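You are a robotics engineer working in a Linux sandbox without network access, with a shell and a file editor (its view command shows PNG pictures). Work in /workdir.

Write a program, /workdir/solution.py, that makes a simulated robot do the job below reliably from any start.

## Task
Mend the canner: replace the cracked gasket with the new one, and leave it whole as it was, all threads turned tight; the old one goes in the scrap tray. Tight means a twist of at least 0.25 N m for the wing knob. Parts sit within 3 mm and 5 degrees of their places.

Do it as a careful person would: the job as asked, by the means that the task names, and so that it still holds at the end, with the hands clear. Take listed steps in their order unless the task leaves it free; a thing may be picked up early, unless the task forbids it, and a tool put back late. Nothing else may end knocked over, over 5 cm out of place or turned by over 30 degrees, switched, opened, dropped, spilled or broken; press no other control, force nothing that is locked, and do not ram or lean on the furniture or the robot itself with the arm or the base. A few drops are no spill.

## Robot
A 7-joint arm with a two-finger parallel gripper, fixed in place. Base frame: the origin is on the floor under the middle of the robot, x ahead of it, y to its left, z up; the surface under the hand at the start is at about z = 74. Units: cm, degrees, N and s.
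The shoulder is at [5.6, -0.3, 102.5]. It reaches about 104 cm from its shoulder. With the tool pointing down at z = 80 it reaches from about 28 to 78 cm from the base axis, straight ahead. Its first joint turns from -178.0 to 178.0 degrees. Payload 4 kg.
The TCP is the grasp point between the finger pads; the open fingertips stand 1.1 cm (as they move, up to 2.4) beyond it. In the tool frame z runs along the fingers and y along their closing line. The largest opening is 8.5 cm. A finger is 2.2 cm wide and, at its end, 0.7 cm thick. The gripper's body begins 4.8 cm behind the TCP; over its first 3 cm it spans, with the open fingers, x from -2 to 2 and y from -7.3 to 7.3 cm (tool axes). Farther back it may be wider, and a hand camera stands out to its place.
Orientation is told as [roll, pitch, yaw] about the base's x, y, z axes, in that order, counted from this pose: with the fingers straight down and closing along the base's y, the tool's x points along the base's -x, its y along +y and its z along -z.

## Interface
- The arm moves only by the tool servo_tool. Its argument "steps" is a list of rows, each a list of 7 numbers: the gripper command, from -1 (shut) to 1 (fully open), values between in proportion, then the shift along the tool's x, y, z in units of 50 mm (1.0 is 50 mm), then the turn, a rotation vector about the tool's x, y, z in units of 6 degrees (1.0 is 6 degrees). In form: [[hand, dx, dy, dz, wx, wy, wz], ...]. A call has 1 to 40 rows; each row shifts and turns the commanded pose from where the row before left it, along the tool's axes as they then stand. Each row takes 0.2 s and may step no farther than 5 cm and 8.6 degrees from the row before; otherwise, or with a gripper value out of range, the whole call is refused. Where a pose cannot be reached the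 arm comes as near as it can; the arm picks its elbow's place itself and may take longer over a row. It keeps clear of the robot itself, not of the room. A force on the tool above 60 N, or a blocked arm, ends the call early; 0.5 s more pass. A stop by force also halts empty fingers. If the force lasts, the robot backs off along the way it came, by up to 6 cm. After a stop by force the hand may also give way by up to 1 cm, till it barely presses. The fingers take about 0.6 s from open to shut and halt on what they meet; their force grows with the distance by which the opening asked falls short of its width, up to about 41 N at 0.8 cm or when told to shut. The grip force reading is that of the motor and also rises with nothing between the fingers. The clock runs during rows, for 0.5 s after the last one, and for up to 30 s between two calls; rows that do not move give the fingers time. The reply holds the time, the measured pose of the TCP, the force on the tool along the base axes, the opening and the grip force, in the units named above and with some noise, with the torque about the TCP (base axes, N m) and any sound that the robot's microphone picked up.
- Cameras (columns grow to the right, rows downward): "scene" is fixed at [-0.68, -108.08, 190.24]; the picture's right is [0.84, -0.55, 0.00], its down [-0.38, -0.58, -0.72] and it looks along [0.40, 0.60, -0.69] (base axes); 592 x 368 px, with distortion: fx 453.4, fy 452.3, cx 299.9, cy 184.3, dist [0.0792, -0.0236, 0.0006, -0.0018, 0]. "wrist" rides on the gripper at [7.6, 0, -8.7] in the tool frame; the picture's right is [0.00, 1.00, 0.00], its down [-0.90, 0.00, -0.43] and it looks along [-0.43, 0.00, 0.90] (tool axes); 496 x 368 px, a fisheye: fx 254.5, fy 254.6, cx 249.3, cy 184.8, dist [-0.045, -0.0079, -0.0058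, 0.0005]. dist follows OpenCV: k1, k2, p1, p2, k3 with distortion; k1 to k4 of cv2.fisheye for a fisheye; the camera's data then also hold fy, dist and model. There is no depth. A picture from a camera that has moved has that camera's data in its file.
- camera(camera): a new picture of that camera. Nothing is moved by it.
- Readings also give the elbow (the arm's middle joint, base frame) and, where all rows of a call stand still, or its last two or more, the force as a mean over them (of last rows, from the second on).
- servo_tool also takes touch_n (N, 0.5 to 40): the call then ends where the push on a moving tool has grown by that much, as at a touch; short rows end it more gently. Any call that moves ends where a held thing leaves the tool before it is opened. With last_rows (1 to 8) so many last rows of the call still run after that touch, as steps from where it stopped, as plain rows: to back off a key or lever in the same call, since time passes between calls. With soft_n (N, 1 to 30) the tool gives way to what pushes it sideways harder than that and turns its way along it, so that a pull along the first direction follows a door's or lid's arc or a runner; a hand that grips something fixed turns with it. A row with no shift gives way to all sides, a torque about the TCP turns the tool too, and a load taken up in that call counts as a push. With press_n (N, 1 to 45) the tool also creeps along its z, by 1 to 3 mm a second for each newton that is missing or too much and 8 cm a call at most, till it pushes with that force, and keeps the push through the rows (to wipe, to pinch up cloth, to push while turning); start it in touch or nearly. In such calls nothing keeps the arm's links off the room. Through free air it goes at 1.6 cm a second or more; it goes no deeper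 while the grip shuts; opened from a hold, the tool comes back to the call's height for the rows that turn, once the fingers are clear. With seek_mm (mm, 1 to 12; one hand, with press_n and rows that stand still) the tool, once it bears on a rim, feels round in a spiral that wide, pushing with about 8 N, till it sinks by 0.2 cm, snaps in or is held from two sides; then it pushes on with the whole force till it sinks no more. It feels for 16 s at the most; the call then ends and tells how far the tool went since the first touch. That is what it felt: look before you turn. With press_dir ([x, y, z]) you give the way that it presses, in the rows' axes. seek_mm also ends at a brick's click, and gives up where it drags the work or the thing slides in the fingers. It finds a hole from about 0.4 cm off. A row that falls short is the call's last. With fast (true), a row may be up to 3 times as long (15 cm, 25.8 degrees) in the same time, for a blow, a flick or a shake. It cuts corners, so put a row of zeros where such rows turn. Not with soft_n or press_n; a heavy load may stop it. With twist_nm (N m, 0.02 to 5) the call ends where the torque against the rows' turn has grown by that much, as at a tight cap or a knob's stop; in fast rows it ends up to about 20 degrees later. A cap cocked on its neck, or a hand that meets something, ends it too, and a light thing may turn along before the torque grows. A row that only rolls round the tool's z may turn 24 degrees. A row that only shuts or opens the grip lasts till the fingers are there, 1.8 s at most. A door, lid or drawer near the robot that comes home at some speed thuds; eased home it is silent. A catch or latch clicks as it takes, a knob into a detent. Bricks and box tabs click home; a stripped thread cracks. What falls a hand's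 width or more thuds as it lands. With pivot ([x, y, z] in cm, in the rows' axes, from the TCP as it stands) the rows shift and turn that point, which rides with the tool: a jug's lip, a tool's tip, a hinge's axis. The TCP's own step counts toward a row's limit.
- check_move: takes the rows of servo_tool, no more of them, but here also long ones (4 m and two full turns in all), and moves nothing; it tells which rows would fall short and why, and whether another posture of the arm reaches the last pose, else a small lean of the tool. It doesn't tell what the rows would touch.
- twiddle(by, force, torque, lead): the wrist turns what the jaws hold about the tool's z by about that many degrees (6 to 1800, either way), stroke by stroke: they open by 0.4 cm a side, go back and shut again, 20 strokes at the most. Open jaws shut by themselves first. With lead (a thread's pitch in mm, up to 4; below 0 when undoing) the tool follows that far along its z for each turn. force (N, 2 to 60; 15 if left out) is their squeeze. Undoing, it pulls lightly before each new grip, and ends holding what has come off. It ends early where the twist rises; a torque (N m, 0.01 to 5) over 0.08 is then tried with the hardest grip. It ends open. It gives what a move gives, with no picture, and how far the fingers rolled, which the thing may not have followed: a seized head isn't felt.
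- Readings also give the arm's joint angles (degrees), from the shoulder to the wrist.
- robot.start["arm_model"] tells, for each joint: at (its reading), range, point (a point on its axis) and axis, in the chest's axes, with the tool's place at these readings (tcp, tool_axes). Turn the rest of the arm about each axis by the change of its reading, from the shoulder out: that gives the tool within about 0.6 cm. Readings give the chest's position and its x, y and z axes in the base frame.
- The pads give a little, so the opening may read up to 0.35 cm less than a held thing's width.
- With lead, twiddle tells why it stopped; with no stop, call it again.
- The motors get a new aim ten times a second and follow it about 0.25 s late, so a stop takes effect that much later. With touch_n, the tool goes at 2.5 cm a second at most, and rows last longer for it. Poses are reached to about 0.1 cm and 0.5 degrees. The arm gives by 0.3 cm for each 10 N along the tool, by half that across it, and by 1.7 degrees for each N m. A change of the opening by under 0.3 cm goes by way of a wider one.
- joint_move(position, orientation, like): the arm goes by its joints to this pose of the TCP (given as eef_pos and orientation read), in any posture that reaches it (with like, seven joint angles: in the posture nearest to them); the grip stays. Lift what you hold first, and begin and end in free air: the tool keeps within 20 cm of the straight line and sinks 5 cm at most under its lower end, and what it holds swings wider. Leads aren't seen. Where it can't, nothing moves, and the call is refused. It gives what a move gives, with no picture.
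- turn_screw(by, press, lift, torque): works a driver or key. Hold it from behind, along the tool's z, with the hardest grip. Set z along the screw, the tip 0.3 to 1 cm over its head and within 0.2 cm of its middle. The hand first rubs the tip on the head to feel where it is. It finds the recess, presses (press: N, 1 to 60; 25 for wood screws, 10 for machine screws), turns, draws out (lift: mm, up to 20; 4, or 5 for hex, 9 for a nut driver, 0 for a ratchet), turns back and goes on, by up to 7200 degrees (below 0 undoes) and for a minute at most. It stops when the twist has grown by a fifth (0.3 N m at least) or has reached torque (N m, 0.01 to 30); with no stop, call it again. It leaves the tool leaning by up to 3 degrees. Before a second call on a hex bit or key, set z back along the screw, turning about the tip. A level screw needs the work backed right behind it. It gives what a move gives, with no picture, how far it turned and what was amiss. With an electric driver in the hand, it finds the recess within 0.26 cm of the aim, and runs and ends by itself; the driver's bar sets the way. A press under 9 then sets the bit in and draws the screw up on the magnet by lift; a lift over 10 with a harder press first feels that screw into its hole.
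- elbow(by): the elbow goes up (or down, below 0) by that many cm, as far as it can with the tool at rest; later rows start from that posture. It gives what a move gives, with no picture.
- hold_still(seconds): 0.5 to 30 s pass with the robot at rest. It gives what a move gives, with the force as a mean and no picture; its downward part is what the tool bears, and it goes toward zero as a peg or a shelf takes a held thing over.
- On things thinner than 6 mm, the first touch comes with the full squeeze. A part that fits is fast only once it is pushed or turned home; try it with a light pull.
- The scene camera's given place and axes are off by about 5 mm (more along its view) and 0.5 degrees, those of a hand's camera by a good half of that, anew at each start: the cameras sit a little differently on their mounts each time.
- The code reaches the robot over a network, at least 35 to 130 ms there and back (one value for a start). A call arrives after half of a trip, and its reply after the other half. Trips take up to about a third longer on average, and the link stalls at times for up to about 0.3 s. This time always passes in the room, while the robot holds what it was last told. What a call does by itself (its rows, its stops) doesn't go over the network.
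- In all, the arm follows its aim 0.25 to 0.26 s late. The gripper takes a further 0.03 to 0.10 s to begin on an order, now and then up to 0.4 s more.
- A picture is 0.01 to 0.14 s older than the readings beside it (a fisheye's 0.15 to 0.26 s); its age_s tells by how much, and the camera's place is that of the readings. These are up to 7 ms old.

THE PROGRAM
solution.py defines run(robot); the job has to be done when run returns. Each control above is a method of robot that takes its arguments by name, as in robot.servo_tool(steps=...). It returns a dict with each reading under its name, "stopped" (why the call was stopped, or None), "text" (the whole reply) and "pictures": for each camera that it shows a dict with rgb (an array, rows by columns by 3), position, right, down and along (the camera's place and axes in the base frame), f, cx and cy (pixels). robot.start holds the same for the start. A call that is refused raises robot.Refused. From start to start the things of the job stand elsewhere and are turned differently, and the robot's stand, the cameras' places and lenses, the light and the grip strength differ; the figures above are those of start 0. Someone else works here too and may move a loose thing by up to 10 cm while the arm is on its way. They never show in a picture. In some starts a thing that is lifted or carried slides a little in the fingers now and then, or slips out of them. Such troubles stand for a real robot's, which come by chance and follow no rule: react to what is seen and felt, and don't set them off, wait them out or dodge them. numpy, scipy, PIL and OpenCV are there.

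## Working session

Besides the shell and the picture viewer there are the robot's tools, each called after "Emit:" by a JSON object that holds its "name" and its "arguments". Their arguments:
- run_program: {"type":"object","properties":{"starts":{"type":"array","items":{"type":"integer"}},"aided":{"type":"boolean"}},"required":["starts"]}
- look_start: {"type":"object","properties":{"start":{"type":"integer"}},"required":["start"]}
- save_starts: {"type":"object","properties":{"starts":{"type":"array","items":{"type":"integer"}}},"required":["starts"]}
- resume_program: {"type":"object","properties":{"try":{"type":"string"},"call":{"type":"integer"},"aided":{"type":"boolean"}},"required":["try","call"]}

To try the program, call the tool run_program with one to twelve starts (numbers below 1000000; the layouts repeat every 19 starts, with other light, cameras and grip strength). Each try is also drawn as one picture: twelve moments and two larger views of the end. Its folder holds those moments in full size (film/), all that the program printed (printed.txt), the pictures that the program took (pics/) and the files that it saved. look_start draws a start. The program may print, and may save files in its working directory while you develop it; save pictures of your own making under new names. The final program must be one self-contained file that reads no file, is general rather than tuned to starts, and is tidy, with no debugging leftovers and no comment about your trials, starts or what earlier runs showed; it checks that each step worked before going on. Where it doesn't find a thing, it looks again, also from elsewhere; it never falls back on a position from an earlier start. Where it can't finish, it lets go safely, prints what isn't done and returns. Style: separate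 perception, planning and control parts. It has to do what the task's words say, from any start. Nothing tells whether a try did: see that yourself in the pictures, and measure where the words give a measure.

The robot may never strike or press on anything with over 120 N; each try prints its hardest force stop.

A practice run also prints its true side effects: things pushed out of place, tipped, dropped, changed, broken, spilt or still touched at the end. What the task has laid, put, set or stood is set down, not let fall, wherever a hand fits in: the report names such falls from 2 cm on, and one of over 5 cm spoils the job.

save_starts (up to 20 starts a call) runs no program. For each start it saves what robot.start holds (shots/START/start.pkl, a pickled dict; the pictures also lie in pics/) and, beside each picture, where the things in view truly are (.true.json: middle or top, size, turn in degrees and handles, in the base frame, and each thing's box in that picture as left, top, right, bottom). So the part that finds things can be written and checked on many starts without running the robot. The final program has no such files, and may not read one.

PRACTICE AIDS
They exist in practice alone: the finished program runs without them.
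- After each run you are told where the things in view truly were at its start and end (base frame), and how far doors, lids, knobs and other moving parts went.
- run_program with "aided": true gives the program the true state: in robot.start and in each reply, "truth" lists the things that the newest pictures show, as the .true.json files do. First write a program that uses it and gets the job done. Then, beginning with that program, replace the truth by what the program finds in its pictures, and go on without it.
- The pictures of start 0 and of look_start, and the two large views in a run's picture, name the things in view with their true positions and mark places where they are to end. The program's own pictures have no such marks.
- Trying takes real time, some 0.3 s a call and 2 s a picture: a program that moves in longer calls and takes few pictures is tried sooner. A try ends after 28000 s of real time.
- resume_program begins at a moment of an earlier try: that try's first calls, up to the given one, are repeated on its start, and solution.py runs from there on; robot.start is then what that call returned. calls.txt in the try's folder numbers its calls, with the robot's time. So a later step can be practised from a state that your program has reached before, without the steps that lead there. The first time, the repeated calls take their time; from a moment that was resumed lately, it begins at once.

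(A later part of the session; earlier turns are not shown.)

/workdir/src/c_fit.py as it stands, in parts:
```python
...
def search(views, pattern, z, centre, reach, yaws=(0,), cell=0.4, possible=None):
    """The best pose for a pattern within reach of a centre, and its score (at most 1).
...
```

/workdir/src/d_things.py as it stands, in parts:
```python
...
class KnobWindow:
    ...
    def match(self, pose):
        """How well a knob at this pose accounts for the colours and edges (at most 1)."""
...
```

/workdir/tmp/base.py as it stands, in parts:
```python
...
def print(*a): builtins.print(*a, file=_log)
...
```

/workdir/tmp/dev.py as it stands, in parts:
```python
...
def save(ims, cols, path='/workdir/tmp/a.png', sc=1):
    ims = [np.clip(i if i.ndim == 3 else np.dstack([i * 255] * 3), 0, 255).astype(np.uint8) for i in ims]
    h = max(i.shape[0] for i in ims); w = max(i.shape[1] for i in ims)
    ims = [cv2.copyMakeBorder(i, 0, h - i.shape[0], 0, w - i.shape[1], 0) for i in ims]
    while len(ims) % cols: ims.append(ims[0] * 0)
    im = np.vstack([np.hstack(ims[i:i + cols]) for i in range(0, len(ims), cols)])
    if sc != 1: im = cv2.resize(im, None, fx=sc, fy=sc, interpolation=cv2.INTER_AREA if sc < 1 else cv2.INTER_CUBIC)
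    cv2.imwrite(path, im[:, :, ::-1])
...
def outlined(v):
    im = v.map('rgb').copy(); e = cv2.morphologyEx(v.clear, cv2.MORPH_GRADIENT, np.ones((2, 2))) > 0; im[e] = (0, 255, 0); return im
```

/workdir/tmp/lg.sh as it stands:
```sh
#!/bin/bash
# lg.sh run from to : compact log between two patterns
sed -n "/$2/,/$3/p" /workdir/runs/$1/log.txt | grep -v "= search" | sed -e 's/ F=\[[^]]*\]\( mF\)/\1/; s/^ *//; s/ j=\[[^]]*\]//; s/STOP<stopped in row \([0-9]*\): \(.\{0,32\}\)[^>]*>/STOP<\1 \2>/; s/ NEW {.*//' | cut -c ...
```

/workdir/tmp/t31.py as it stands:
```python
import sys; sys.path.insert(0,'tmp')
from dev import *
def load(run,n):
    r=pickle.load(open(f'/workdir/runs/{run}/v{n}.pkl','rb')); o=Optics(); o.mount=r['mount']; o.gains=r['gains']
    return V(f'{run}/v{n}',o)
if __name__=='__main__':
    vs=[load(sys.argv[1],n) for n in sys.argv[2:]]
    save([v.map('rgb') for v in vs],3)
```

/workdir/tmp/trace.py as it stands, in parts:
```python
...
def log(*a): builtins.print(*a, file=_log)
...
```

Emit:
{"name": "run_program", "arguments": {"starts": [38,41,43,44,45,46,47,48,49,50,51,52], "aided": true}}

```text
start 38: the program ran to its end; ended at 1498 s after 569 calls; force stops 0; side effects: none; picture: runs/020_start38/film.png
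truly, at the start (base frame, cm): canner pot middle [75.1, -3.7, 82.3], turned -66.0 degrees; gasket middle [41.5, 3.2, 74.6], turned -163.0 degrees; canner lid middle [75.1, -3.7, 92.9], turned -66.0 degrees; wing knob middle [85.9, 1.2, 91.0], turned -66.0 degrees; wing knob middle [62.8, 3.5, 91.0], turned -66.0 degrees; wing knob middle [72.4, -17.7, 91.0], turned -66.0 degrees; cracked gasket middle [73.7, -4.3, 88.1], turned -66.0 degrees; canner scrap top [42.6, -47.9, 74.4], turned -90.0 degrees
truly, at the end (base frame, cm): canner pot middle [74.8, -3.6, 82.3], turned -65.0 degrees; gasket middle [73.4, -4.3, 88.1], turned -152.0 degrees; canner lid middle [74.9, -3.6, 92.9], turned -65.0 degrees; wing knob middle [85.6, 1.3, 91.0], turned 42.0 degrees; wing knob middle [62.5, 3.5, 91.0], turned -71.0 degrees; wing knob middle [72.2, -17.6, 91.0], turned -107.0 degrees; cracked gasket middle [42.6, -47.9, 75.0], turned -117.0 degrees; canner scrap top [42.6, -47.9, 74.4], turned -90.0 degrees
The gasket is replaced, the knobs are tight and the canner is back in its place.

start 41: the program ran to its end; ended at 715 s after 291 calls; force stops 0; side effects: none; picture: runs/020_start41/film.png
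truly, at the start (base frame, cm): canner pot middle [73.6, -0.1, 82.3], turned -38.0 degrees; gasket middle [38.9, 17.0, 74.6], turned -97.0 degrees; canner lid middle [73.6, -0.1, 92.9], turned -38.0 degrees; wing knob middle [81.0, 9.2, 91.0], turned -38.0 degrees; wing knob middle [59.4, 0.7, 91.0], turned -38.0 degrees; wing knob middle [77.6, -13.8, 91.0], turned -38.0 degrees; cracked gasket middle [72.7, -1.3, 88.1], turned -38.0 degrees; canner scrap top [39.6, -51.9, 74.4], turned -97.0 degrees
truly, at the end (base frame, cm): canner pot middle [60.8, 0.2, 82.3], turned -38.0 degrees; gasket middle [38.9, 17.0, 74.6], turned -97.0 degrees; canner lid middle [60.7, 0.2, 92.9], turned -38.0 degrees; wing knob middle [64.0, 21.1, 75.4], turned 67.0 degrees; wing knob middle [54.1, 29.1, 75.4], turned -22.0 degrees; wing knob middle [62.3, -12.2, 90.7], turned 36.0 degrees; cracked gasket middle [59.9, -1.0, 88.1], turned -38.0 degrees; canner scrap top [39.6, -51.9, 74.4], turned -97.0 degrees
Stopped: the third knob can't be found. Not done: take the knobs off; set the lid aside; put the old gasket in the scrap tray; lay the new gasket on the pot; put the lid back on; screw the knobs back on; tighten the knobs; slide the canner back to its place.

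start 43: the program ran to its end; ended at 1438 s after 569 calls; force stops 0; side effects: none; picture: runs/020_start43/film.png
truly, at the start (base frame, cm): canner pot middle [64.1, 2.0, 82.3], turned -87.0 degrees; gasket middle [36.5, 12.2, 74.6], turned -88.0 degrees; canner lid middle [64.2, 2.0, 92.9], turned -87.0 degrees; wing knob middle [76.0, 2.5, 91.0], turned -87.0 degrees; wing knob middle [55.4, 13.2, 91.0], turned -87.0 degrees; wing knob middle [56.5, -10.0, 91.0], turned -87.0 degrees; cracked gasket middle [62.6, 1.9, 88.1], turned -87.0 degrees; canner scrap top [42.7, -54.1, 74.4], turned -113.0 degrees
truly, at the end (base frame, cm): canner pot middle [64.2, 1.9, 82.3], turned -87.0 degrees; canner lid middle [64.2, 1.8, 92.9], turned -87.0 degrees; wing knob middle [76.1, 2.5, 91.0], turned 42.0 degrees; wing knob middle [55.4, 13.1, 91.0], turned 37.0 degrees; wing knob middle [56.6, -10.1, 91.0], turned 32.0 degrees; cracked gasket middle [42.8, -54.1, 75.0], turned -68.0 degrees; canner scrap top [42.7, -54.1, 74.4], turned -113.0 degrees
The gasket is replaced, the knobs are tight and the canner is back in its place.

start 44: the program ran to its end; ended at 1476 s after 582 calls; force stops 0; side effects: none; picture: runs/020_start44/film.png
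truly, at the start (base frame, cm): canner pot middle [72.5, 12.9, 82.3], turned -102.0 degrees; gasket middle [40.6, 12.7, 74.6], turned -180.0 degrees; canner lid middle [72.5, 12.9, 92.9], turned -102.0 degrees; wing knob middle [84.1, 10.4, 91.0], turned -102.0 degrees; wing knob middle [67.0, 26.0, 91.0], turned -102.0 degrees; wing knob middle [62.0, 3.3, 91.0], turned -102.0 degrees; cracked gasket middle [71.0, 13.2, 88.1], turned -102.0 degrees; canner scrap top [41.6, -34.6, 74.4], turned -88.0 degrees
truly, at the end (base frame, cm): canner pot middle [72.5, 13.1, 82.3], turned -102.0 degrees; gasket middle [71.1, 13.4, 88.1], turned -157.0 degrees; canner lid middle [72.5, 13.2, 92.9], turned -102.0 degrees; wing knob middle [84.2, 10.6, 91.0], turned -103.0 degrees; wing knob middle [66.9, 26.1, 91.0], turned -50.0 degrees; wing knob middle [62.1, 3.4, 91.0], turned -100.0 degrees; cracked gasket middle [41.5, -34.6, 75.0], turned 172.0 degrees; canner scrap top [41.6, -34.6, 74.4], turned -88.0 degrees
The gasket is replaced, the knobs are tight and the canner is back in its place.

start 45: the program ran to its end; ended at 1382 s after 534 calls; force stops 0; side effects: none; picture: runs/020_start45/film.png
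truly, at the start (base frame, cm): canner pot middle [75.7, -0.7, 82.3], turned -78.0 degrees; gasket middle [39.8, 18.6, 74.6], turned 141.0 degrees; canner lid middle [75.8, -0.7, 92.9], turned -78.0 degrees; wing knob middle [87.3, 1.8, 91.0], turned -78.0 degrees; wing knob middle [65.2, 8.9, 91.0], turned -78.0 degrees; wing knob middle [70.2, -13.8, 91.0], turned -78.0 degrees; cracked gasket middle [74.3, -1.1, 88.1], turned -78.0 degrees; canner scrap top [49.2, -48.2, 74.4], turned -85.0 degrees
truly, at the end (base frame, cm): canner pot middle [75.6, -0.7, 82.3], turned -78.0 degrees; gasket middle [74.2, -0.9, 88.1], turned 70.0 degrees; canner lid middle [75.7, -0.7, 92.9], turned -78.0 degrees; wing knob middle [87.3, 1.8, 91.0], turned -1.0 degrees; wing knob middle [65.2, 8.9, 91.0], turned 7.0 degrees; wing knob middle [70.1, -13.8, 91.0], turned -1.0 degrees; cracked gasket middle [49.4, -48.2, 75.0], turned -68.0 degrees; canner scrap top [49.2, -48.2, 74.4], turned -85.0 degrees
The gasket is replaced, the knobs are tight and the canner is back in its place.

start 46: the program ran to its end; ended at 1454 s after 570 calls; force stops 0; side effects: none; picture: runs/020_start46/film.png
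truly, at the start (base frame, cm): canner pot middle [70.5, -3.0, 82.3], turned -110.0 degrees; gasket middle [37.5, 12.1, 74.6], turned 176.0 degrees; canner lid middle [70.6, -3.0, 92.9], turned -110.0 degrees; wing knob middle [81.7, -7.1, 91.0], turned -110.0 degrees; wing knob middle [66.9, 10.8, 91.0], turned -110.0 degrees; wing knob middle [58.8, -11.0, 91.0], turned -110.0 degrees; cracked gasket middle [69.1, -2.4, 88.1], turned -110.0 degrees; canner scrap top [38.5, -51.5, 74.4], turned -91.0 degrees
truly, at the end (base frame, cm): canner pot middle [70.5, -3.0, 82.3], turned -110.0 degrees; gasket middle [69.1, -2.4, 88.1], turned -165.0 degrees; canner lid middle [70.5, -3.0, 92.9], turned -110.0 degrees; wing knob middle [81.7, -7.2, 91.0], turned 33.0 degrees; wing knob middle [66.9, 10.7, 91.0], turned -133.0 degrees; wing knob middle [58.8, -11.0, 91.0], turned 26.0 degrees; cracked gasket middle [38.7, -51.5, 75.0], turned -122.0 degrees; canner scrap top [38.6, -51.6, 74.4], turned -91.0 degrees
The gasket is replaced, the knobs are tight and the canner is back in its place.

start 47: the program ran to its end; ended at 1414 s after 540 calls; force stops 0; side effects: none; picture: runs/020_start47/film.png
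truly, at the start (base frame, cm): canner pot middle [74.4, 1.9, 82.3], turned -91.0 degrees; gasket middle [42.4, 13.5, 74.6], turned -117.0 degrees; canner lid middle [74.4, 1.9, 92.9], turned -91.0 degrees; wing knob middle [86.3, 1.7, 91.0], turned -91.0 degrees; wing knob middle [66.4, 13.6, 91.0], turned -91.0 degrees; wing knob middle [66.0, -9.6, 91.0], turned -91.0 degrees; cracked gasket middle [72.9, 1.9, 88.1], turned -91.0 degrees; canner scrap top [49.0, -46.4, 74.4], turned -97.0 degrees
truly, at the end (base frame, cm): canner pot middle [74.3, 1.9, 82.3], turned -91.0 degrees; gasket middle [72.8, 1.9, 88.1], turned -165.0 degrees; canner lid middle [74.3, 1.9, 92.9], turned -91.0 degrees; wing knob middle [86.2, 1.7, 91.0], turned 21.0 degrees; wing knob middle [66.2, 13.6, 91.0], turned 5.0 degrees; wing knob middle [65.9, -9.7, 91.0], turned -10.0 degrees; cracked gasket middle [49.2, -46.3, 75.0], turned -92.0 degrees; canner scrap top [49.0, -46.4, 74.4], turned -97.0 degrees
The gasket is replaced, the knobs are tight and the canner is back in its place.

start 48: the program ran to its end; ended at 1384 s after 552 calls; force stops 0; side effects: none; picture: runs/020_start48/film.png
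truly, at the start (base frame, cm): canner pot middle [70.2, -1.7, 82.3], turned -60.0 degrees; gasket middle [41.2, 33.1, 74.6], turned -163.0 degrees; canner lid middle [70.2, -1.7, 92.9], turned -60.0 degrees; wing knob middle [80.5, 4.2, 91.0], turned -60.0 degrees; wing knob middle [57.3, 4.2, 91.0], turned -60.0 degrees; wing knob middle [68.9, -15.9, 91.0], turned -60.0 degrees; cracked gasket middle [68.9, -2.5, 88.1], turned -60.0 degrees; canner scrap top [40.6, -41.0, 74.4], turned -97.0 degrees; scrap tray middle [40.6, -41.0, 75.1], turned -97.0 degrees
truly, at the end (base frame, cm): canner pot middle [70.1, -1.9, 82.3], turned -60.0 degrees; gasket middle [68.8, -2.6, 88.1], turned 166.0 degrees; canner lid middle [70.2, -1.9, 92.9], turned -60.0 degrees; wing knob middle [80.4, 4.1, 91.0], turned 46.0 degrees; wing knob middle [57.2, 3.9, 91.0], turned 68.0 degrees; wing knob middle [69.0, -16.1, 91.0], turned 19.0 degrees; cracked gasket middle [40.7, -41.0, 75.0], turned -82.0 degrees; canner scrap top [40.6, -41.0, 74.4], turned -97.0 degrees
The gasket is replaced, the knobs are tight and the canner is back in its place.

start 49: the program ran to its end; ended at 1433 s after 548 calls; force stops 0; side effects: none; picture: runs/020_start49/film.png
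truly, at the start (base frame, cm): canner pot middle [71.1, -1.3, 82.3], turned -92.0 degrees; gasket middle [39.2, 25.1, 74.6], turned 52.0 degrees; canner lid middle [71.1, -1.3, 92.9], turned -92.0 degrees; wing knob middle [83.0, -1.7, 91.0], turned -92.0 degrees; wing knob middle [63.3, 10.6, 91.0], turned -92.0 degrees; wing knob middle [62.5, -12.6, 91.0], turned -92.0 degrees; cracked gasket middle [69.6, -1.2, 88.1], turned -92.0 degrees; canner scrap top [47.3, -43.0, 74.4], turned -111.0 degrees
truly, at the end (base frame, cm): canner pot middle [71.2, -1.4, 82.3], turned -92.0 degrees; gasket middle [69.7, -1.4, 88.1], turned 41.0 degrees; canner lid middle [71.2, -1.4, 92.9], turned -92.0 degrees; wing knob middle [83.1, -1.7, 91.0], turned 34.0 degrees; wing knob middle [63.3, 10.4, 91.0], turned 49.0 degrees; wing knob middle [62.6, -12.8, 91.0], turned 12.0 degrees; cracked gasket middle [47.4, -43.1, 75.0], turned -83.0 degrees; canner scrap top [47.3, -43.0, 74.4], turned -111.0 degrees
The gasket is replaced, the knobs are tight and the canner is back in its place.

start 50: the program ran to its end; ended at 721 s after 285 calls; force stops 0; side effects: none; picture: runs/020_start50/film.png
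truly, at the start (base frame, cm): canner pot middle [69.3, 3.5, 82.3], turned -85.0 degrees; gasket middle [38.3, 7.3, 74.6], turned -72.0 degrees; canner lid middle [69.3, 3.5, 92.9], turned -85.0 degrees; wing knob middle [81.1, 4.6, 91.0], turned -85.0 degrees; wing knob middle [60.0, 14.3, 91.0], turned -85.0 degrees; wing knob middle [62.2, -8.8, 91.0], turned -85.0 degrees; cracked gasket middle [67.8, 3.4, 88.1], turned -85.0 degrees; canner scrap top [41.0, -46.2, 74.4], turned -108.0 degrees
truly, at the end (base frame, cm): canner pot middle [55.7, -12.8, 82.3], turned -86.0 degrees; gasket middle [38.3, 7.3, 74.6], turned -72.0 degrees; canner lid middle [55.8, -12.8, 92.9], turned -86.0 degrees; wing knob middle [69.9, 1.0, 75.4], turned 23.0 degrees; wing knob middle [31.9, -20.9, 75.4], turned -68.0 degrees; wing knob middle [44.1, 27.0, 75.4], turned 23.0 degrees; canner scrap top [41.0, -46.2, 74.4], turned -108.0 degrees
Stopped: the lid can't be set aside. Not done: set the lid aside; put the old gasket in the scrap tray; lay the new gasket on the pot; put the lid back on; screw the knobs back on; tighten the knobs; slide the canner back to its place.

start 51: the program ran to its end; ended at 1475 s after 565 calls; force stops 0; side effects: none; picture: runs/020_start51/film.png
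truly, at the start (base frame, cm): canner pot middle [68.5, -20.8, 82.3], turned -95.0 degrees; gasket middle [38.2, -11.2, 74.6], turned -73.0 degrees; canner lid middle [68.6, -20.7, 92.9], turned -95.0 degrees; wing knob middle [80.4, -21.8, 91.0], turned -95.0 degrees; wing knob middle [61.4, -8.5, 91.0], turned -95.0 degrees; wing knob middle [59.4, -31.6, 91.0], turned -95.0 degrees; cracked gasket middle [67.1, -20.6, 88.1], turned -95.0 degrees; canner scrap top [44.5, -61.7, 74.4], turned -104.0 degrees
truly, at the end (base frame, cm): canner pot middle [68.6, -20.8, 82.3], turned -95.0 degrees; canner lid middle [68.5, -20.8, 92.9], turned -95.0 degrees; wing knob middle [80.5, -21.8, 91.0], turned 58.0 degrees; wing knob middle [61.4, -8.6, 91.0], turned -147.0 degrees; wing knob middle [59.4, -31.7, 91.0], turned 46.0 degrees; cracked gasket middle [44.7, -61.6, 75.0], turned -56.0 degrees; canner scrap top [44.5, -61.7, 74.4], turned -104.0 degrees
The gasket is replaced, the knobs are tight and the canner is back in its place.

start 52: the program ran to its end; ended at 1446 s after 561 calls; force stops 0; side effects: none; picture: runs/020_start52/film.png
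truly, at the start (base frame, cm): canner pot middle [73.0, -1.6, 82.3], turned -74.0 degrees; gasket middle [41.1, 8.4, 74.6], turned -91.0 degrees; canner lid middle [73.1, -1.5, 92.9], turned -74.0 degrees; wing knob middle [84.5, 1.6, 91.0], turned -74.0 degrees; wing knob middle [62.0, 7.4, 91.0], turned -74.0 degrees; wing knob middle [68.3, -14.9, 91.0], turned -74.0 degrees; canner scrap top [44.9, -41.3, 74.4], turned -86.0 degrees
truly, at the end (base frame, cm): canner pot middle [73.2, -1.7, 82.3], turned -74.0 degrees; canner lid middle [73.2, -1.7, 92.9], turned -75.0 degrees; wing knob middle [84.7, 1.5, 91.0], turned 10.0 degrees; wing knob middle [62.2, 7.3, 91.0], turned 17.0 degrees; wing knob middle [68.4, -15.1, 91.0], turned 5.0 degrees; cracked gasket middle [45.1, -41.1, 75.0], turned -65.0 degrees; canner scrap top [44.9, -41.3, 74.4], turned -86.0 degrees
The gasket is replaced, the knobs are tight and the canner is back in its place.
```

```bash
cd /workdir; W=190 tmp/lg.sh 020_start41 '> stud 2' 'END' | grep -v "fit_outline" | awk '/unscrew/{u=1} {print}' | sed -n '1,16p;36,90p'
```

```text
> stud 2
> locate_canner
> locate lid [-90 90]
#175 se15 t=425.2 p=[59.72,-0.88,104.17] o=[0.0,-0.1,-91.0] mF=[0.1,-0.15,0.16] T=[-0.06,0.02,-0.01] w=8.51 g=0.1 
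#176 v29  
TRUE pot(60.0,-1.0,74.0,-37) gask(38.9,17.0,74.0,-97) lid(59.8,-0.9,88.7,-37) knob(64.0,21.1,74.0,67) knob(54.1,29.1,74.0,-22) knob(65.1,-13.3,89.6,-37) old(59.9,-1.0,87.5,-37)
#177 se12 t=428.9 p=[59.83,-1.03,103.98] o=[-0.1,-0.2,89.0] mF=[-0.06,0.27,0.58] T=[-0.01,-0.04,0.02] w=8.51 g=0.0 
#178 v30  
TRUE pot(60.0,-1.0,74.0,-37) gask(38.9,17.0,74.0,-97) lid(59.8,-0.9,88.7,-37) knob(64.0,21.1,74.0,67) knob(54.1,29.1,74.0,-22) knob(65.1,-13.3,89.6,-37) old(59.9,-1.0,87.5,-37)
< locate [59.73,-0.93,88.7,-37.31,0.,0.]
< locate_canner [59.73,-0.93,87.5,-37.31,0.,0.]
< stud .
> unscrew
> _reach_round_knob middle=135
#179 se21 t=434.4 p=[64.75,-13.39,96.85] o=[0.1,-0.1,142.4] mF=[0.13,0.13,-0.23] T=[0.0,-0.03,0.03] w=6.46 g=0.0 
#180 v31  
#196 se10 t=486.3 p=[65.0,-13.27,92.9] o=[-0.2,0.2,76.8] F=[0.7,-0.6,0.1] T=[-0.04,-0.02,0.05] w=6.34 g=0.0 
#197 se9 t=489.7 p=[64.97,-13.46,92.93] o=[0.4,-0.2,-102.9] F=[0.9,-2.2,0.0] T=[-0.14,-0.05,-0.08] w=2.21 g=34.7 
#198 se10 t=493.3 p=[64.98,-13.35,93.02] o=[0.0,-0.1,77.0] F=[-0.7,-1.2,0.1] T=[0.05,0.0,0.02] w=6.37 g=0.0 
#199 se9 t=496.9 p=[64.98,-13.4,93.04] o=[0.3,-0.2,-102.6] F=[0.5,-1.0,1.2] T=[-0.08,-0.12,0.04] w=2.18 g=34.9 
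> _is_on_thread
#200 se3 t=498.0 p=[64.98,-13.41,93.04] o=[0.3,-0.2,-102.7] mF=[2.86,-0.8,-0.92] T=[-0.06,-0.19,0.02] w=2.18 g=34.5 
#201 se3 t=499.2 p=[64.98,-13.41,93.04] o=[0.2,-0.2,-102.7] mF=[0.19,0.1,-4.72] T=[-0.01,-0.2,0.0] w=2.18 g=34.4 
< _is_on_thread True
#202 se10 t=503.2 p=[64.92,-13.29,93.12] o=[0.0,-0.1,77.3] F=[0.0,-0.3,-0.5] T=[0.03,-0.02,-0.01] w=6.39 g=0.1 
#203 se9 t=506.7 p=[64.97,-13.32,93.15] o=[0.4,-0.1,-102.5] F=[-1.2,1.3,1.8] T=[-0.06,-0.13,0.02] w=2.2 g=34.9 
> _is_on_thread
#204 se3 t=507.8 p=[64.97,-13.32,93.15] o=[0.3,-0.1,-102.6] mF=[-0.9,0.62,-0.19] T=[-0.01,-0.12,-0.01] w=2.2 g=34.6 
#205 se3 t=509.0 p=[64.97,-13.32,93.15] o=[0.2,-0.1,-102.6] mF=[-0.58,0.6,-4.69] T=[-0.04,-0.12,0.04] w=2.2 g=35.1 
< _is_on_thread True
#206 se10 t=513.0 p=[65.02,-13.27,93.11] o=[0.0,-0.1,77.3] F=[0.7,0.3,-0.3] T=[0.0,0.0,0.01] w=6.38 g=0.1 
#207 se9 t=516.4 p=[65.0,-13.41,93.18] o=[0.1,0.0,-102.5] F=[-5.0,1.1,-0.8] T=[-0.14,-0.01,0.0] w=2.18 g=34.9 
> _is_on_thread
#208 se3 t=517.6 p=[65.0,-13.41,93.18] o=[0.1,0.0,-102.4] mF=[-5.61,0.05,0.14] T=[-0.07,-0.03,0.02] w=2.18 g=34.9 
#209 se3 t=518.8 p=[65.0,-13.41,93.18] o=[0.1,0.0,-102.7] mF=[0.18,-1.29,-4.51] T=[-0.03,-0.02,0.01] w=2.18 g=34.8 
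< _is_on_thread True
#210 se10 t=523.0 p=[65.1,-13.29,93.27] o=[0.0,-0.2,77.1] F=[0.8,-0.4,-1.0] T=[0.05,0.0,0.0] w=6.37 g=0.0 
#211 se9 t=526.4 p=[64.99,-13.51,93.33] o=[0.1,0.0,-102.6] F=[-3.9,-0.7,0.6] T=[-0.18,0.02,-0.03] w=2.23 g=34.6 
> _is_on_thread
#212 se3 t=527.6 p=[64.99,-13.51,93.33] o=[0.0,0.0,-102.5] mF=[-3.14,0.22,-2.81] T=[-0.15,0.01,0.0] w=2.23 g=35.3 
< _is_on_thread True
#213 se10 t=531.6 p=[64.99,-13.25,93.35] o=[-0.3,-0.1,77.2] F=[0.7,-0.7,-0.7] T=[0.01,0.01,-0.01] w=6.41 g=0.1 
#214 se9 t=535.0 p=[64.96,-13.46,93.35] o=[0.2,-0.2,-102.6] F=[-4.0,1.1,0.0] T=[-0.08,-0.11,-0.02] w=2.19 g=34.7 
> _is_on_thread
#215 se3 t=536.2 p=[64.96,-13.46,93.35] o=[0.1,-0.2,-102.6] mF=[-4.76,0.39,0.19] T=[-0.02,-0.12,0.05] w=2.19 g=34.7 
#216 se3 t=537.3 p=[64.97,-13.46,93.35] o=[0.1,-0.2,-102.6] mF=[-4.89,0.41,-1.62] T=[-0.03,-0.14,0.02] w=2.19 g=34.8 
#217 se3 t=538.5 p=[64.98,-13.46,93.35] o=[0.0,-0.2,-102.5] mF=[-4.0,0.69,-4.25] T=[-0.01,-0.18,0.0] w=2.19 g=34.6 
< _is_on_thread True
#218 se10 t=542.9 p=[65.0,-13.22,93.42] o=[-0.2,0.0,77.0] F=[0.9,0.3,-0.6] T=[-0.02,-0.03,0.02] w=6.37 g=0.2 
#219 se9 t=546.4 p=[64.99,-13.54,93.46] o=[0.2,0.0,-102.7] F=[-1.1,-2.1,0.4] T=[-0.06,0.04,0.0] w=2.25 g=34.4 
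> _is_on_thread
#220 se3 t=547.5 p=[64.97,-13.53,93.49] o=[0.3,0.0,-102.7] mF=[-0.88,-2.98,0.05] T=[-0.1,-0.01,0.01] w=2.25 g=34.8 
#221 se3 t=548.7 p=[64.99,-13.54,93.61] o=[0.2,0.1,-102.7] mF=[-1.88,-2.41,-0.02] T=[-0.04,0.05,-0.02] w=2.25 g=34.9 
#222 se3 t=549.8 p=[65.0,-13.31,93.7] o=[0.1,0.2,-102.9] mF=[0.12,0.31,-0.5] T=[0.0,-0.01,0.05] w=2.25 g=34.5 
#223 se3 t=551.0 p=[64.99,-13.32,93.89] o=[0.1,0.2,-102.9] mF=[0.16,0.35,-0.37] T=[0.0,0.0,0.02] w=2.25 g=34.3 
#224 se3 t=552.1 p=[64.98,-13.32,94.12] o=[0.1,0.2,-102.9] mF=[0.15,0.14,-0.46] T=[0.03,0.0,-0.01] w=2.25 g=34.6 
#225 se3 t=553.3 p=[64.98,-13.32,94.21] o=[0.1,0.2,-102.9] mF=[-0.05,-0.19,-0.34] T=[0.02,0.0,0.03] w=2.25 g=35.1 
< _is_on_thread False
< unscrew [64.98,-13.32,91.46,257.1,0.17,-0.14]
> lift 2.00
#226 se5 t=554.9 p=[64.96,-13.21,96.2] o=[0.1,0.2,-102.9] F=[0.4,-0.3,0.2] T=[0.0,-0.05,-0.02] w=0.0 g=22.7 
! lift: Dropped 
> lose_load
> let_go 4.50
#227 se7 t=557.2 p=[64.95,-13.23,100.57] o=[0.1,0.2,-102.9] F=[0.2,0.0,-0.4] T=[0.0,0.03,0.02] w=4.57 g=0.0 
> locate third knob
#228 se28 t=564.0 p=[64.9,-13.26,101.04] o=[-0.2,0.0,167.3] mF=[-0.12,0.17,0.12] T=[-0.02,-0.03,0.01] w=8.5 g=0.1 
#229 v32  
TRUE pot(59.9,-1.0,74.0,-38) gask(38.9,17.0,74.0,-97) lid(59.8,-1.0,88.7,-38) knob(64.0,21.1,74.0,67) knob(54.1,29.1,74.0,-22) knob(62.3,-12.2,88.8,36,T90) old(59.9,-1.0,87.5,-38)
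= fit_knob v32 -> [[50.96,-10.84,74.,128.8,0.,0.] 0.31] (0.7s)
= fit_knob v32 -> [[55.96,-11.66,74.,38.1,0.,0.] 0.28] (0.7s)
```

```bash
cd /workdir && W=190 tmp/lg.sh 020_start50 'STEP set the lid' 'END' | grep -v "fit_outline\|fit_knob" | sed -n '20,100p'
```

```text
TRUE pot(54.2,-12.9,74.0,-86) gask(38.3,7.3,74.0,-72) lid(54.2,-13.0,88.7,-86) knob(69.9,1.0,74.0,23) knob(31.9,-20.9,74.0,-68) knob(44.1,27.0,74.0,23)
#242 jo0 t=625.9 p=[41.97,-2.99,120.02] o=[0.2,25.1,179.8] F=[-0.3,-0.1,-0.7] T=[0.0,0.03,0.02] w=8.51 g=0.0 
#243 v39  
TRUE pot(54.2,-12.9,74.0,-86) gask(38.3,7.3,74.0,-72) lid(54.2,-13.0,88.7,-86) knob(69.9,1.0,74.0,23) knob(31.9,-20.9,74.0,-68) knob(44.1,27.0,74.0,23)
#244 jo0 t=629.2 p=[41.97,18.01,120.0] o=[0.2,24.7,-179.9] F=[0.1,-0.6,0.3] T=[0.04,0.0,0.02] w=8.51 g=0.1 
#245 v40  
TRUE pot(54.2,-12.9,74.0,-86) gask(38.3,7.3,74.0,-72) lid(54.2,-13.0,88.7,-86) knob(69.9,1.0,74.0,23) knob(31.9,-20.9,74.0,-68) knob(44.1,27.0,74.0,23)
#246 jo0 t=632.2 p=[42.02,39.05,120.05] o=[0.0,24.9,-180.0] F=[0.5,0.0,0.8] T=[0.02,0.04,0.01] w=8.51 g=0.1 
#247 v41  
TRUE pot(54.2,-12.9,74.0,-86) gask(38.3,7.3,74.0,-72) lid(54.2,-13.0,88.7,-86) knob(69.9,1.0,74.0,23) knob(31.9,-20.9,74.0,-68) knob(44.1,27.0,74.0,23) old(54.2,-13.0,87.5,-86)
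#248 se1 t=643.0 p=[41.99,39.02,120.03] o=[0.0,24.9,-180.0] mF=[-0.09,0.27,-0.03] T=[-0.01,0.01,0.0] w=8.51 g=0.1 
#249 jo0 t=644.8 p=[49.99,23.95,119.95] o=[-0.1,24.8,-180.0] F=[1.2,0.4,-0.4] T=[0.0,0.02,0.04] w=8.51 g=0.0 
#250 v42  
TRUE pot(54.2,-12.9,74.0,-86) gask(38.3,7.3,74.0,-72) lid(54.2,-13.0,88.7,-86) knob(69.9,1.0,74.0,23) knob(31.9,-20.9,74.0,-68) knob(44.1,27.0,74.0,23) old(54.2,-13.0,87.5,-86)
#251 jo0 t=648.1 p=[50.01,2.93,120.03] o=[0.2,24.9,179.9] F=[-0.2,0.5,-0.4] T=[-0.02,-0.02,-0.01] w=8.51 g=0.1 
#252 v43  
TRUE pot(54.2,-12.9,74.0,-86) gask(38.3,7.3,74.0,-72) lid(54.2,-13.0,88.7,-86) knob(69.9,1.0,74.0,23) knob(31.9,-20.9,74.0,-68) knob(44.1,27.0,74.0,23)
#253 jo0 t=650.9 p=[50.0,-18.03,120.05] o=[0.0,25.0,179.9] F=[1.0,-0.1,0.1] T=[0.01,0.01,0.01] w=8.51 g=0.1 
#254 v44  
TRUE pot(54.2,-12.9,74.0,-86) gask(38.3,7.3,74.0,-72) lid(54.2,-13.0,88.7,-86) knob(69.9,1.0,74.0,23) knob(31.9,-20.9,74.0,-68) knob(44.1,27.0,74.0,23)
#255 jo0 t=653.1 p=[50.01,-39.05,120.05] o=[-0.2,25.0,179.9] F=[-0.4,-0.2,0.3] T=[0.05,-0.03,-0.01] w=8.51 g=0.1 
#256 v45  
TRUE pot(54.2,-12.9,74.0,-86) gask(38.3,7.3,74.0,-72) lid(54.2,-13.0,88.7,-86) knob(69.9,1.0,74.0,23) knob(31.9,-20.9,74.0,-68) knob(44.1,27.0,74.0,23)
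> locate_canner
> locate lid [-90 90]
#257 se1 t=663.0 p=[50.02,-39.02,120.04] o=[-0.1,24.9,179.9] mF=[-0.39,0.0,-0.27] T=[0.02,-0.03,0.04] w=8.51 g=0.0 
#258 jo0 t=665.9 p=[54.3,-13.0,111.97] o=[0.1,0.0,-105.1] F=[-0.2,0.3,-0.8] T=[0.02,0.01,0.0] w=8.51 g=0.1 
#259 se6 t=667.8 p=[54.27,-13.01,104.04] o=[0.1,0.1,-105.1] mF=[0.03,-0.21,-0.42] T=[0.02,-0.01,-0.01] w=8.51 g=0.0 
#260 v46  
TRUE pot(54.2,-12.9,74.0,-86) gask(38.3,7.3,74.0,-72) lid(54.2,-13.0,88.7,-86) knob(69.9,1.0,74.0,23) knob(31.9,-20.9,74.0,-68) knob(44.1,27.0,74.0,23)
#261 se12 t=671.7 p=[54.2,-12.96,103.94] o=[-0.1,0.1,74.8] mF=[-0.05,0.3,-0.17] T=[0.0,0.01,-0.04] w=8.51 g=0.1 
#262 v47  
TRUE pot(54.2,-12.9,74.0,-86) gask(38.3,7.3,74.0,-72) lid(54.2,-13.0,88.7,-86) knob(69.9,1.0,74.0,23) knob(31.9,-20.9,74.0,-68) knob(44.1,27.0,74.0,23)
< locate [54.26,-12.99,88.7,-86.2,0.,0.]
< locate_canner [54.26,-12.99,87.5,-86.2,0.,0.]
> take lid [54.26,-12.99,95.75,93.8,0.,0.]
> close_in [54.26,-12.99,95.75,93.8,0.,0.] 5.00
#263 se11 t=675.4 p=[54.21,-12.99,100.25] o=[0.0,0.0,94.0] mF=[0.03,0.05,-0.2] T=[0.0,-0.01,0.0] w=5.05 g=0.2 
#264 se9 touch_n=6 t=677.9 p=[54.28,-12.95,95.78] o=[0.1,0.0,94.0] F=[-0.6,-0.2,-0.8] T=[0.01,-0.05,-0.02] w=5.05 g=0.0 
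< close_in True
#265 se1 t=679.4 p=[54.16,-12.97,95.79] o=[0.1,0.0,93.9] mF=[-1.49,0.11,0.42] T=[-0.04,-0.15,0.07] w=2.21 g=25.4 
< take True
> lift 3.00
#266 se6 t=681.2 p=[54.25,-12.95,98.84] o=[0.0,0.1,94.0] F=[0.0,0.0,0.3] T=[-0.01,0.04,-0.01] w=0.0 g=20.9 
! lift: Dropped 
> lose_load
> let_go 4.50
#267 se7 t=683.6 p=[54.3,-12.97,103.27] o=[0.0,0.1,93.9] F=[-1.1,0.2,0.4] T=[-0.02,-0.01,-0.01] w=4.48 g=0.1 
> locate lid
#268 se24 t=689.0 p=[54.35,-13.05,101.07] o=[0.2,0.0,165.1] mF=[0.12,-0.36,-0.21] T=[0.01,-0.02,0.01] w=8.48 g=0.2 
#269 v48  
TRUE pot(54.2,-12.9,74.0,-86) gask(38.3,7.3,74.0,-72) lid(54.3,-12.9,88.7,-86) knob(69.9,1.0,74.0,23) knob(31.9,-20.9,74.0,-68) knob(44.1,27.0,74.0,23) tray(41.0,-46.2,74.0,-108)
< locate [54.35,-12.87,88.7,33.88,0.,0.]
> take lid [54.35,-12.87,95.75,213.88,0.,0.]
> close_in [54.35,-12.87,95.75,213.88,0.,0.] 5.00
#270 se18 t=694.0 p=[54.3,-12.9,100.13] o=[0.0,-0.1,-146.1] mF=[-0.25,-0.02,-0.2] T=[0.0,0.0,-0.02] w=4.94 g=0.0 
#271 se9 touch_n=6 t=696.2 p=[54.34,-12.87,97.78] o=[0.0,-0.2,-146.1] F=[-0.6,-0.3,0.8] T=[0.05,0.0,0.02] w=4.94 g=0.3 STOP<7 the force on the tool changed by> 
TRUE pot(54.2,-12.9,74.0,-86) gask(38.3,7.3,74.0,-72) lid(54.3,-12.9,88.7,-86) knob(69.9,1.0,74.0,23) knob(31.9,-20.9,74.0,-68) knob(44.1,27.0,74.0,23) tray(41.0,-46.2,74.0,-108)
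#272 se5 t=697.8 p=[54.34,-12.88,100.4] o=[0.0,-0.1,-146.1] mF=[-0.15,-0.19,0.09] T=[0.0,-0.03,0.02] w=4.94 g=0.1 
< close_in False
< take False
> locate lid
#273 se9 t=700.4 p=[54.3,-12.86,104.12] o=[-0.3,0.3,165.1] mF=[0.04,0.07,-0.21] T=[0.01,-0.03,0.03] w=8.51 g=0.0 
#274 v49  
TRUE pot(54.2,-12.9,74.0,-86) gask(38.3,7.3,74.0,-72) lid(54.3,-12.9,88.7,-86) knob(69.9,1.0,74.0,23) knob(31.9,-20.9,74.0,-68) knob(44.1,27.0,74.0,23)
< locate [54.38,-12.86,88.7,153.86,0.,0.]
> take lid [54.38,-12.86,95.75,153.86,0.,0.]
> close_in [54.38,-12.86,95.75,153.86,0.,0.] 5.00
#275 se10 t=703.8 p=[54.34,-12.82,100.35] o=[-0.2,0.1,154.0] mF=[-0.29,-0.12,-0.12] T=[-0.02,0.0,0.02] w=5.04 g=0.1 
#276 se9 touch_n=6 t=705.9 p=[54.34,-12.83,97.8] o=[-0.2,0.0,154.0] F=[0.0,0.8,0.5] T=[0.02,0.03,-0.05] w=5.04 g=0.0 STOP<7 the force on the tool changed by> 
TRUE pot(54.2,-12.9,74.0,-86) gask(38.3,7.3,74.0,-72) lid(54.3,-12.9,88.7,-86) knob(69.9,1.0,74.0,23) knob(31.9,-20.9,74.0,-68) knob(44.1,27.0,74.0,23) tray(41.0,-46.2,74.0,-108)
#277 se5 t=707.5 p=[54.38,-12.93,100.27] o=[-0.3,0.1,154.0] mF=[-0.06,-0.43,0.39] T=[-0.02,-0.01,-0.01] w=5.04 g=0.1 
< close_in False
< take False
> locate lid
#278 se7 t=709.5 p=[54.35,-12.88,103.95] o=[0.1,0.3,165.1] mF=[-0.01,0.07,0.02] T=[0.02,-0.02,0.01] w=8.51 g=0.2 
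#279 v50  
TRUE pot(54.2,-12.9,74.0,-86) gask(38.3,7.3,74.0,-72) lid(54.3,-12.9,88.7,-86) knob(69.9,1.0,74.0,23) knob(31.9,-20.9,74.0,-68) knob(44.1,27.0,74.0,23)
< locate [54.38,-12.87,88.7,153.85,0.,0.]
> take lid [54.38,-12.87,95.75,153.85,0.,0.]
> close_in [54.38,-12.87,95.75,153.85,0.,0.] 5.00
```

```bash
cd /workdir && cat > tmp/ev.py <<'EOF'
import re,sys,glob,math
for d in sorted(glob.glob(f'/workdir/runs/{sys.argv[1]}_*')):
    step=''; last={}; out=[]; n=''; held=None; sweeps=0
    for l in open(d+'/log.txt'):
        s=l.strip()
        if s.startswith('STEP'): step=s[5:].split(' at call')[0]
        m=re.match(r'#(\d+)',s)
        if m: n=m[1]
        ev=None
        if s.startswith('!'): ev=s
        if re.match(r'< (take|close_in|put|start_thread|lower_lid|fetch_knob|slide_canner) False',s): ev=s
        m=re.match(r'< look_at_load (\S+)',s)
        if m and float(m[1])>0.35: ev=s
        m=re.match(r'< set_down (\S+)',s)
        if m and abs(float(m[1]))>0.45: ev=s
        if 'heard' in s or 'SHORT' in s and 'el0' not in s: ev=re.sub(r' p=.* g=\S+','',s)[:120]
        if 'STOP<' in s and not re.search('torque grew|force on the tool changed',s): ev=s[:30]+s[s.index('STOP<'):]
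        if s.startswith('TRUE'):
            t=[x for x in re.findall(r'\w+\([^)]*T\d+\)',s) if int(re.search(r'T(\d+)',x)[1])>2]
            if t and t!=last.get('t'): ev='TILT '+' '.join(t)
            last['t']=t
        if s.startswith('END'): ev=s
        if ev and (not out or out[-1][2]!=ev): out.append((step[:14],n,ev))
    print('==',d.split('/')[-1])
    for o in out[:int(sys.argv[2]) if len(sys.argv)>2 else 14]: print('   ',*o)
EOF
python3 tmp/ev.py 020 | cut -c1-170
```

```text
== 020_start38
    take the knobs 169 < look_at_load 0.41
    lay the new ga 310 < close_in False
    lay the new ga 310 < take False
    slide the cann 569 END left [] t 1498.0 calls 569 pics 90
== 020_start41
    take the knobs 226 ! lift: Dropped
    take the knobs 229 TILT knob(62.3,-12.2,88.8,36,T90)
    take the knobs 290 ! locate: Trouble the third knob can't be found
    take the knobs 290 ! take_knobs_off: Trouble the third knob can't be found
    take the knobs 291 END left ['take the knobs off', 'set the lid aside', 'put the old gasket in the scrap tray', 'lay the new gasket on the pot', 'put the lid back on'
== 020_start43
    put the lid ba 333 < take False
    slide the cann 569 END left [] t 1437.7 calls 569 pics 90
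== 020_start44
    set the lid as 278 < look_at_load 0.48
    lay the new ga 325 < look_at_load 0.40
    slide the cann 582 END left [] t 1475.9 calls 582 pics 97
== 020_start45
    screw the knob 380 < fetch_knob False
    slide the cann 534 END left [] t 1382.0 calls 534 pics 89
== 020_start46
    screw the knob 456 < take False
    screw the knob 456 < fetch_knob False
    slide the cann 570 END left [] t 1453.5 calls 570 pics 89
== 020_start47
    set the lid as 252 < look_at_load 0.55
    lay the new ga 301 < look_at_load 0.38
    slide the cann 540 END left [] t 1414.2 calls 540 pics 86
== 020_start48
    lay the new ga 300 < look_at_load 0.40
    put the lid ba 320 ! lift: Dropped
    slide the cann 552 END left [] t 1384.4 calls 552 pics 89
== 020_start49
    screw the knob 391 < fetch_knob False
    slide the cann 548 END left [] t 1432.8 calls 548 pics 89
== 020_start50
    set the lid as 266 ! lift: Dropped
    set the lid as 272 < close_in False
    set the lid as 272 < take False
    set the lid as 277 < close_in False
    set the lid as 277 < take False
    set the lid as 282 < close_in False
    set the lid as 282 < take False
    set the lid as 284 ! set_lid_aside: Trouble the lid can't be set aside
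    set the lid as 285 END left ['set the lid aside', 'put the old gasket in the scrap tray', 'lay the new gasket on the pot', 'put the lid back on', 'screw the knobs bac
== 020_start51
    slide the cann 565 END left [] t 1475.3 calls 565 pics 87
== 020_start52
    set the lid as 261 ! lift: Dropped
    set the lid as 267 < close_in False
    set the lid as 267 < take False
    put the lid ba 349 < look_at_load 0.55
    slide the cann 561 END left [] t 1445.8 calls 561 pics 92
```

```bash
cd /workdir && python3 - <<'EOF'
import sys; sys.path.insert(0,'tmp')
from t31 import *
vs=[load('020_start41',32),load('020_start41',37),load('020_start50',48),load('020_start50',49),load('020_start50',46),load('020_start50',47)]
save([outlined(v) for v in vs],3)
EOF
grep -n "search\|fit_outline" runs/020_start50/log.txt | tail -12 | cut -c1-200
```

```text
603:    = search [v48] 88.70 [54.36,-12.98,74.,-86.1,0.,0.] 2 -> [[53.96,-12.58,88.7,33.9,0.,0.] 0.46] 
604:    = search [v48] 74.00 [54.36,-12.98,74.,-86.1,0.,0.] 2 -> [[53.96,-14.58,74.,-131.1,0.,0.] 0.11] 
605:    = fit_outline [v48] Outline [53.96,-12.58,88.7,33.9,0.,0.] [1 1 0 4 0 0] -> Fit([54.35,-12.87,88.7,33.88,0.,0.] sup=0.95) 
619:    = search [v49] 88.70 [54.35,-12.87,88.7,33.88,0.,0.] 2 -> [[53.95,-12.87,88.7,153.88,0.,0.] 0.55] 
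620:    = search [v49] 74.00 [54.35,-12.87,88.7,33.88,0.,0.] 2 -> [[55.95,-14.07,74.,68.88,0.,0.] 0.13] 
621:    = fit_outline [v49] Outline [53.95,-12.87,88.7,153.88,0.,0.] [1 1 0 4 0 0] -> Fit([54.38,-12.86,88.7,153.86,0.,0.] sup=0.94) 
635:    = search [v50] 88.70 [54.38,-12.86,88.7,153.86,0.,0.] 2 -> [[54.78,-12.46,88.7,153.86,0.,0.] 0.54] 
636:    = search [v50] 74.00 [54.38,-12.86,88.7,153.86,0.,0.] 2 -> [[55.98,-14.06,74.,68.86,0.,0.] 0.14] 
637:    = fit_outline [v50] Outline [54.78,-12.46,88.7,153.86,0.,0.] [1 1 0 4 0 0] -> Fit([54.38,-12.87,88.7,153.85,0.,0.] sup=0.94) 
651:    = search [v51] 88.70 [54.38,-12.87,88.7,153.85,0.,0.] 2 -> [[53.98,-12.47,88.7,153.85,0.,0.] 0.54] 
652:    = search [v51] 74.00 [54.38,-12.87,88.7,153.85,0.,0.] 2 -> [[55.98,-14.07,74.,68.85,0.,0.] 0.16] 
653:    = fit_outline [v51] Outline [53.98,-12.47,88.7,153.85,0.,0.] [1 1 0 4 0 0] -> Fit([54.37,-12.84,88.7,153.81,0.,0.] sup=0.95) 
```

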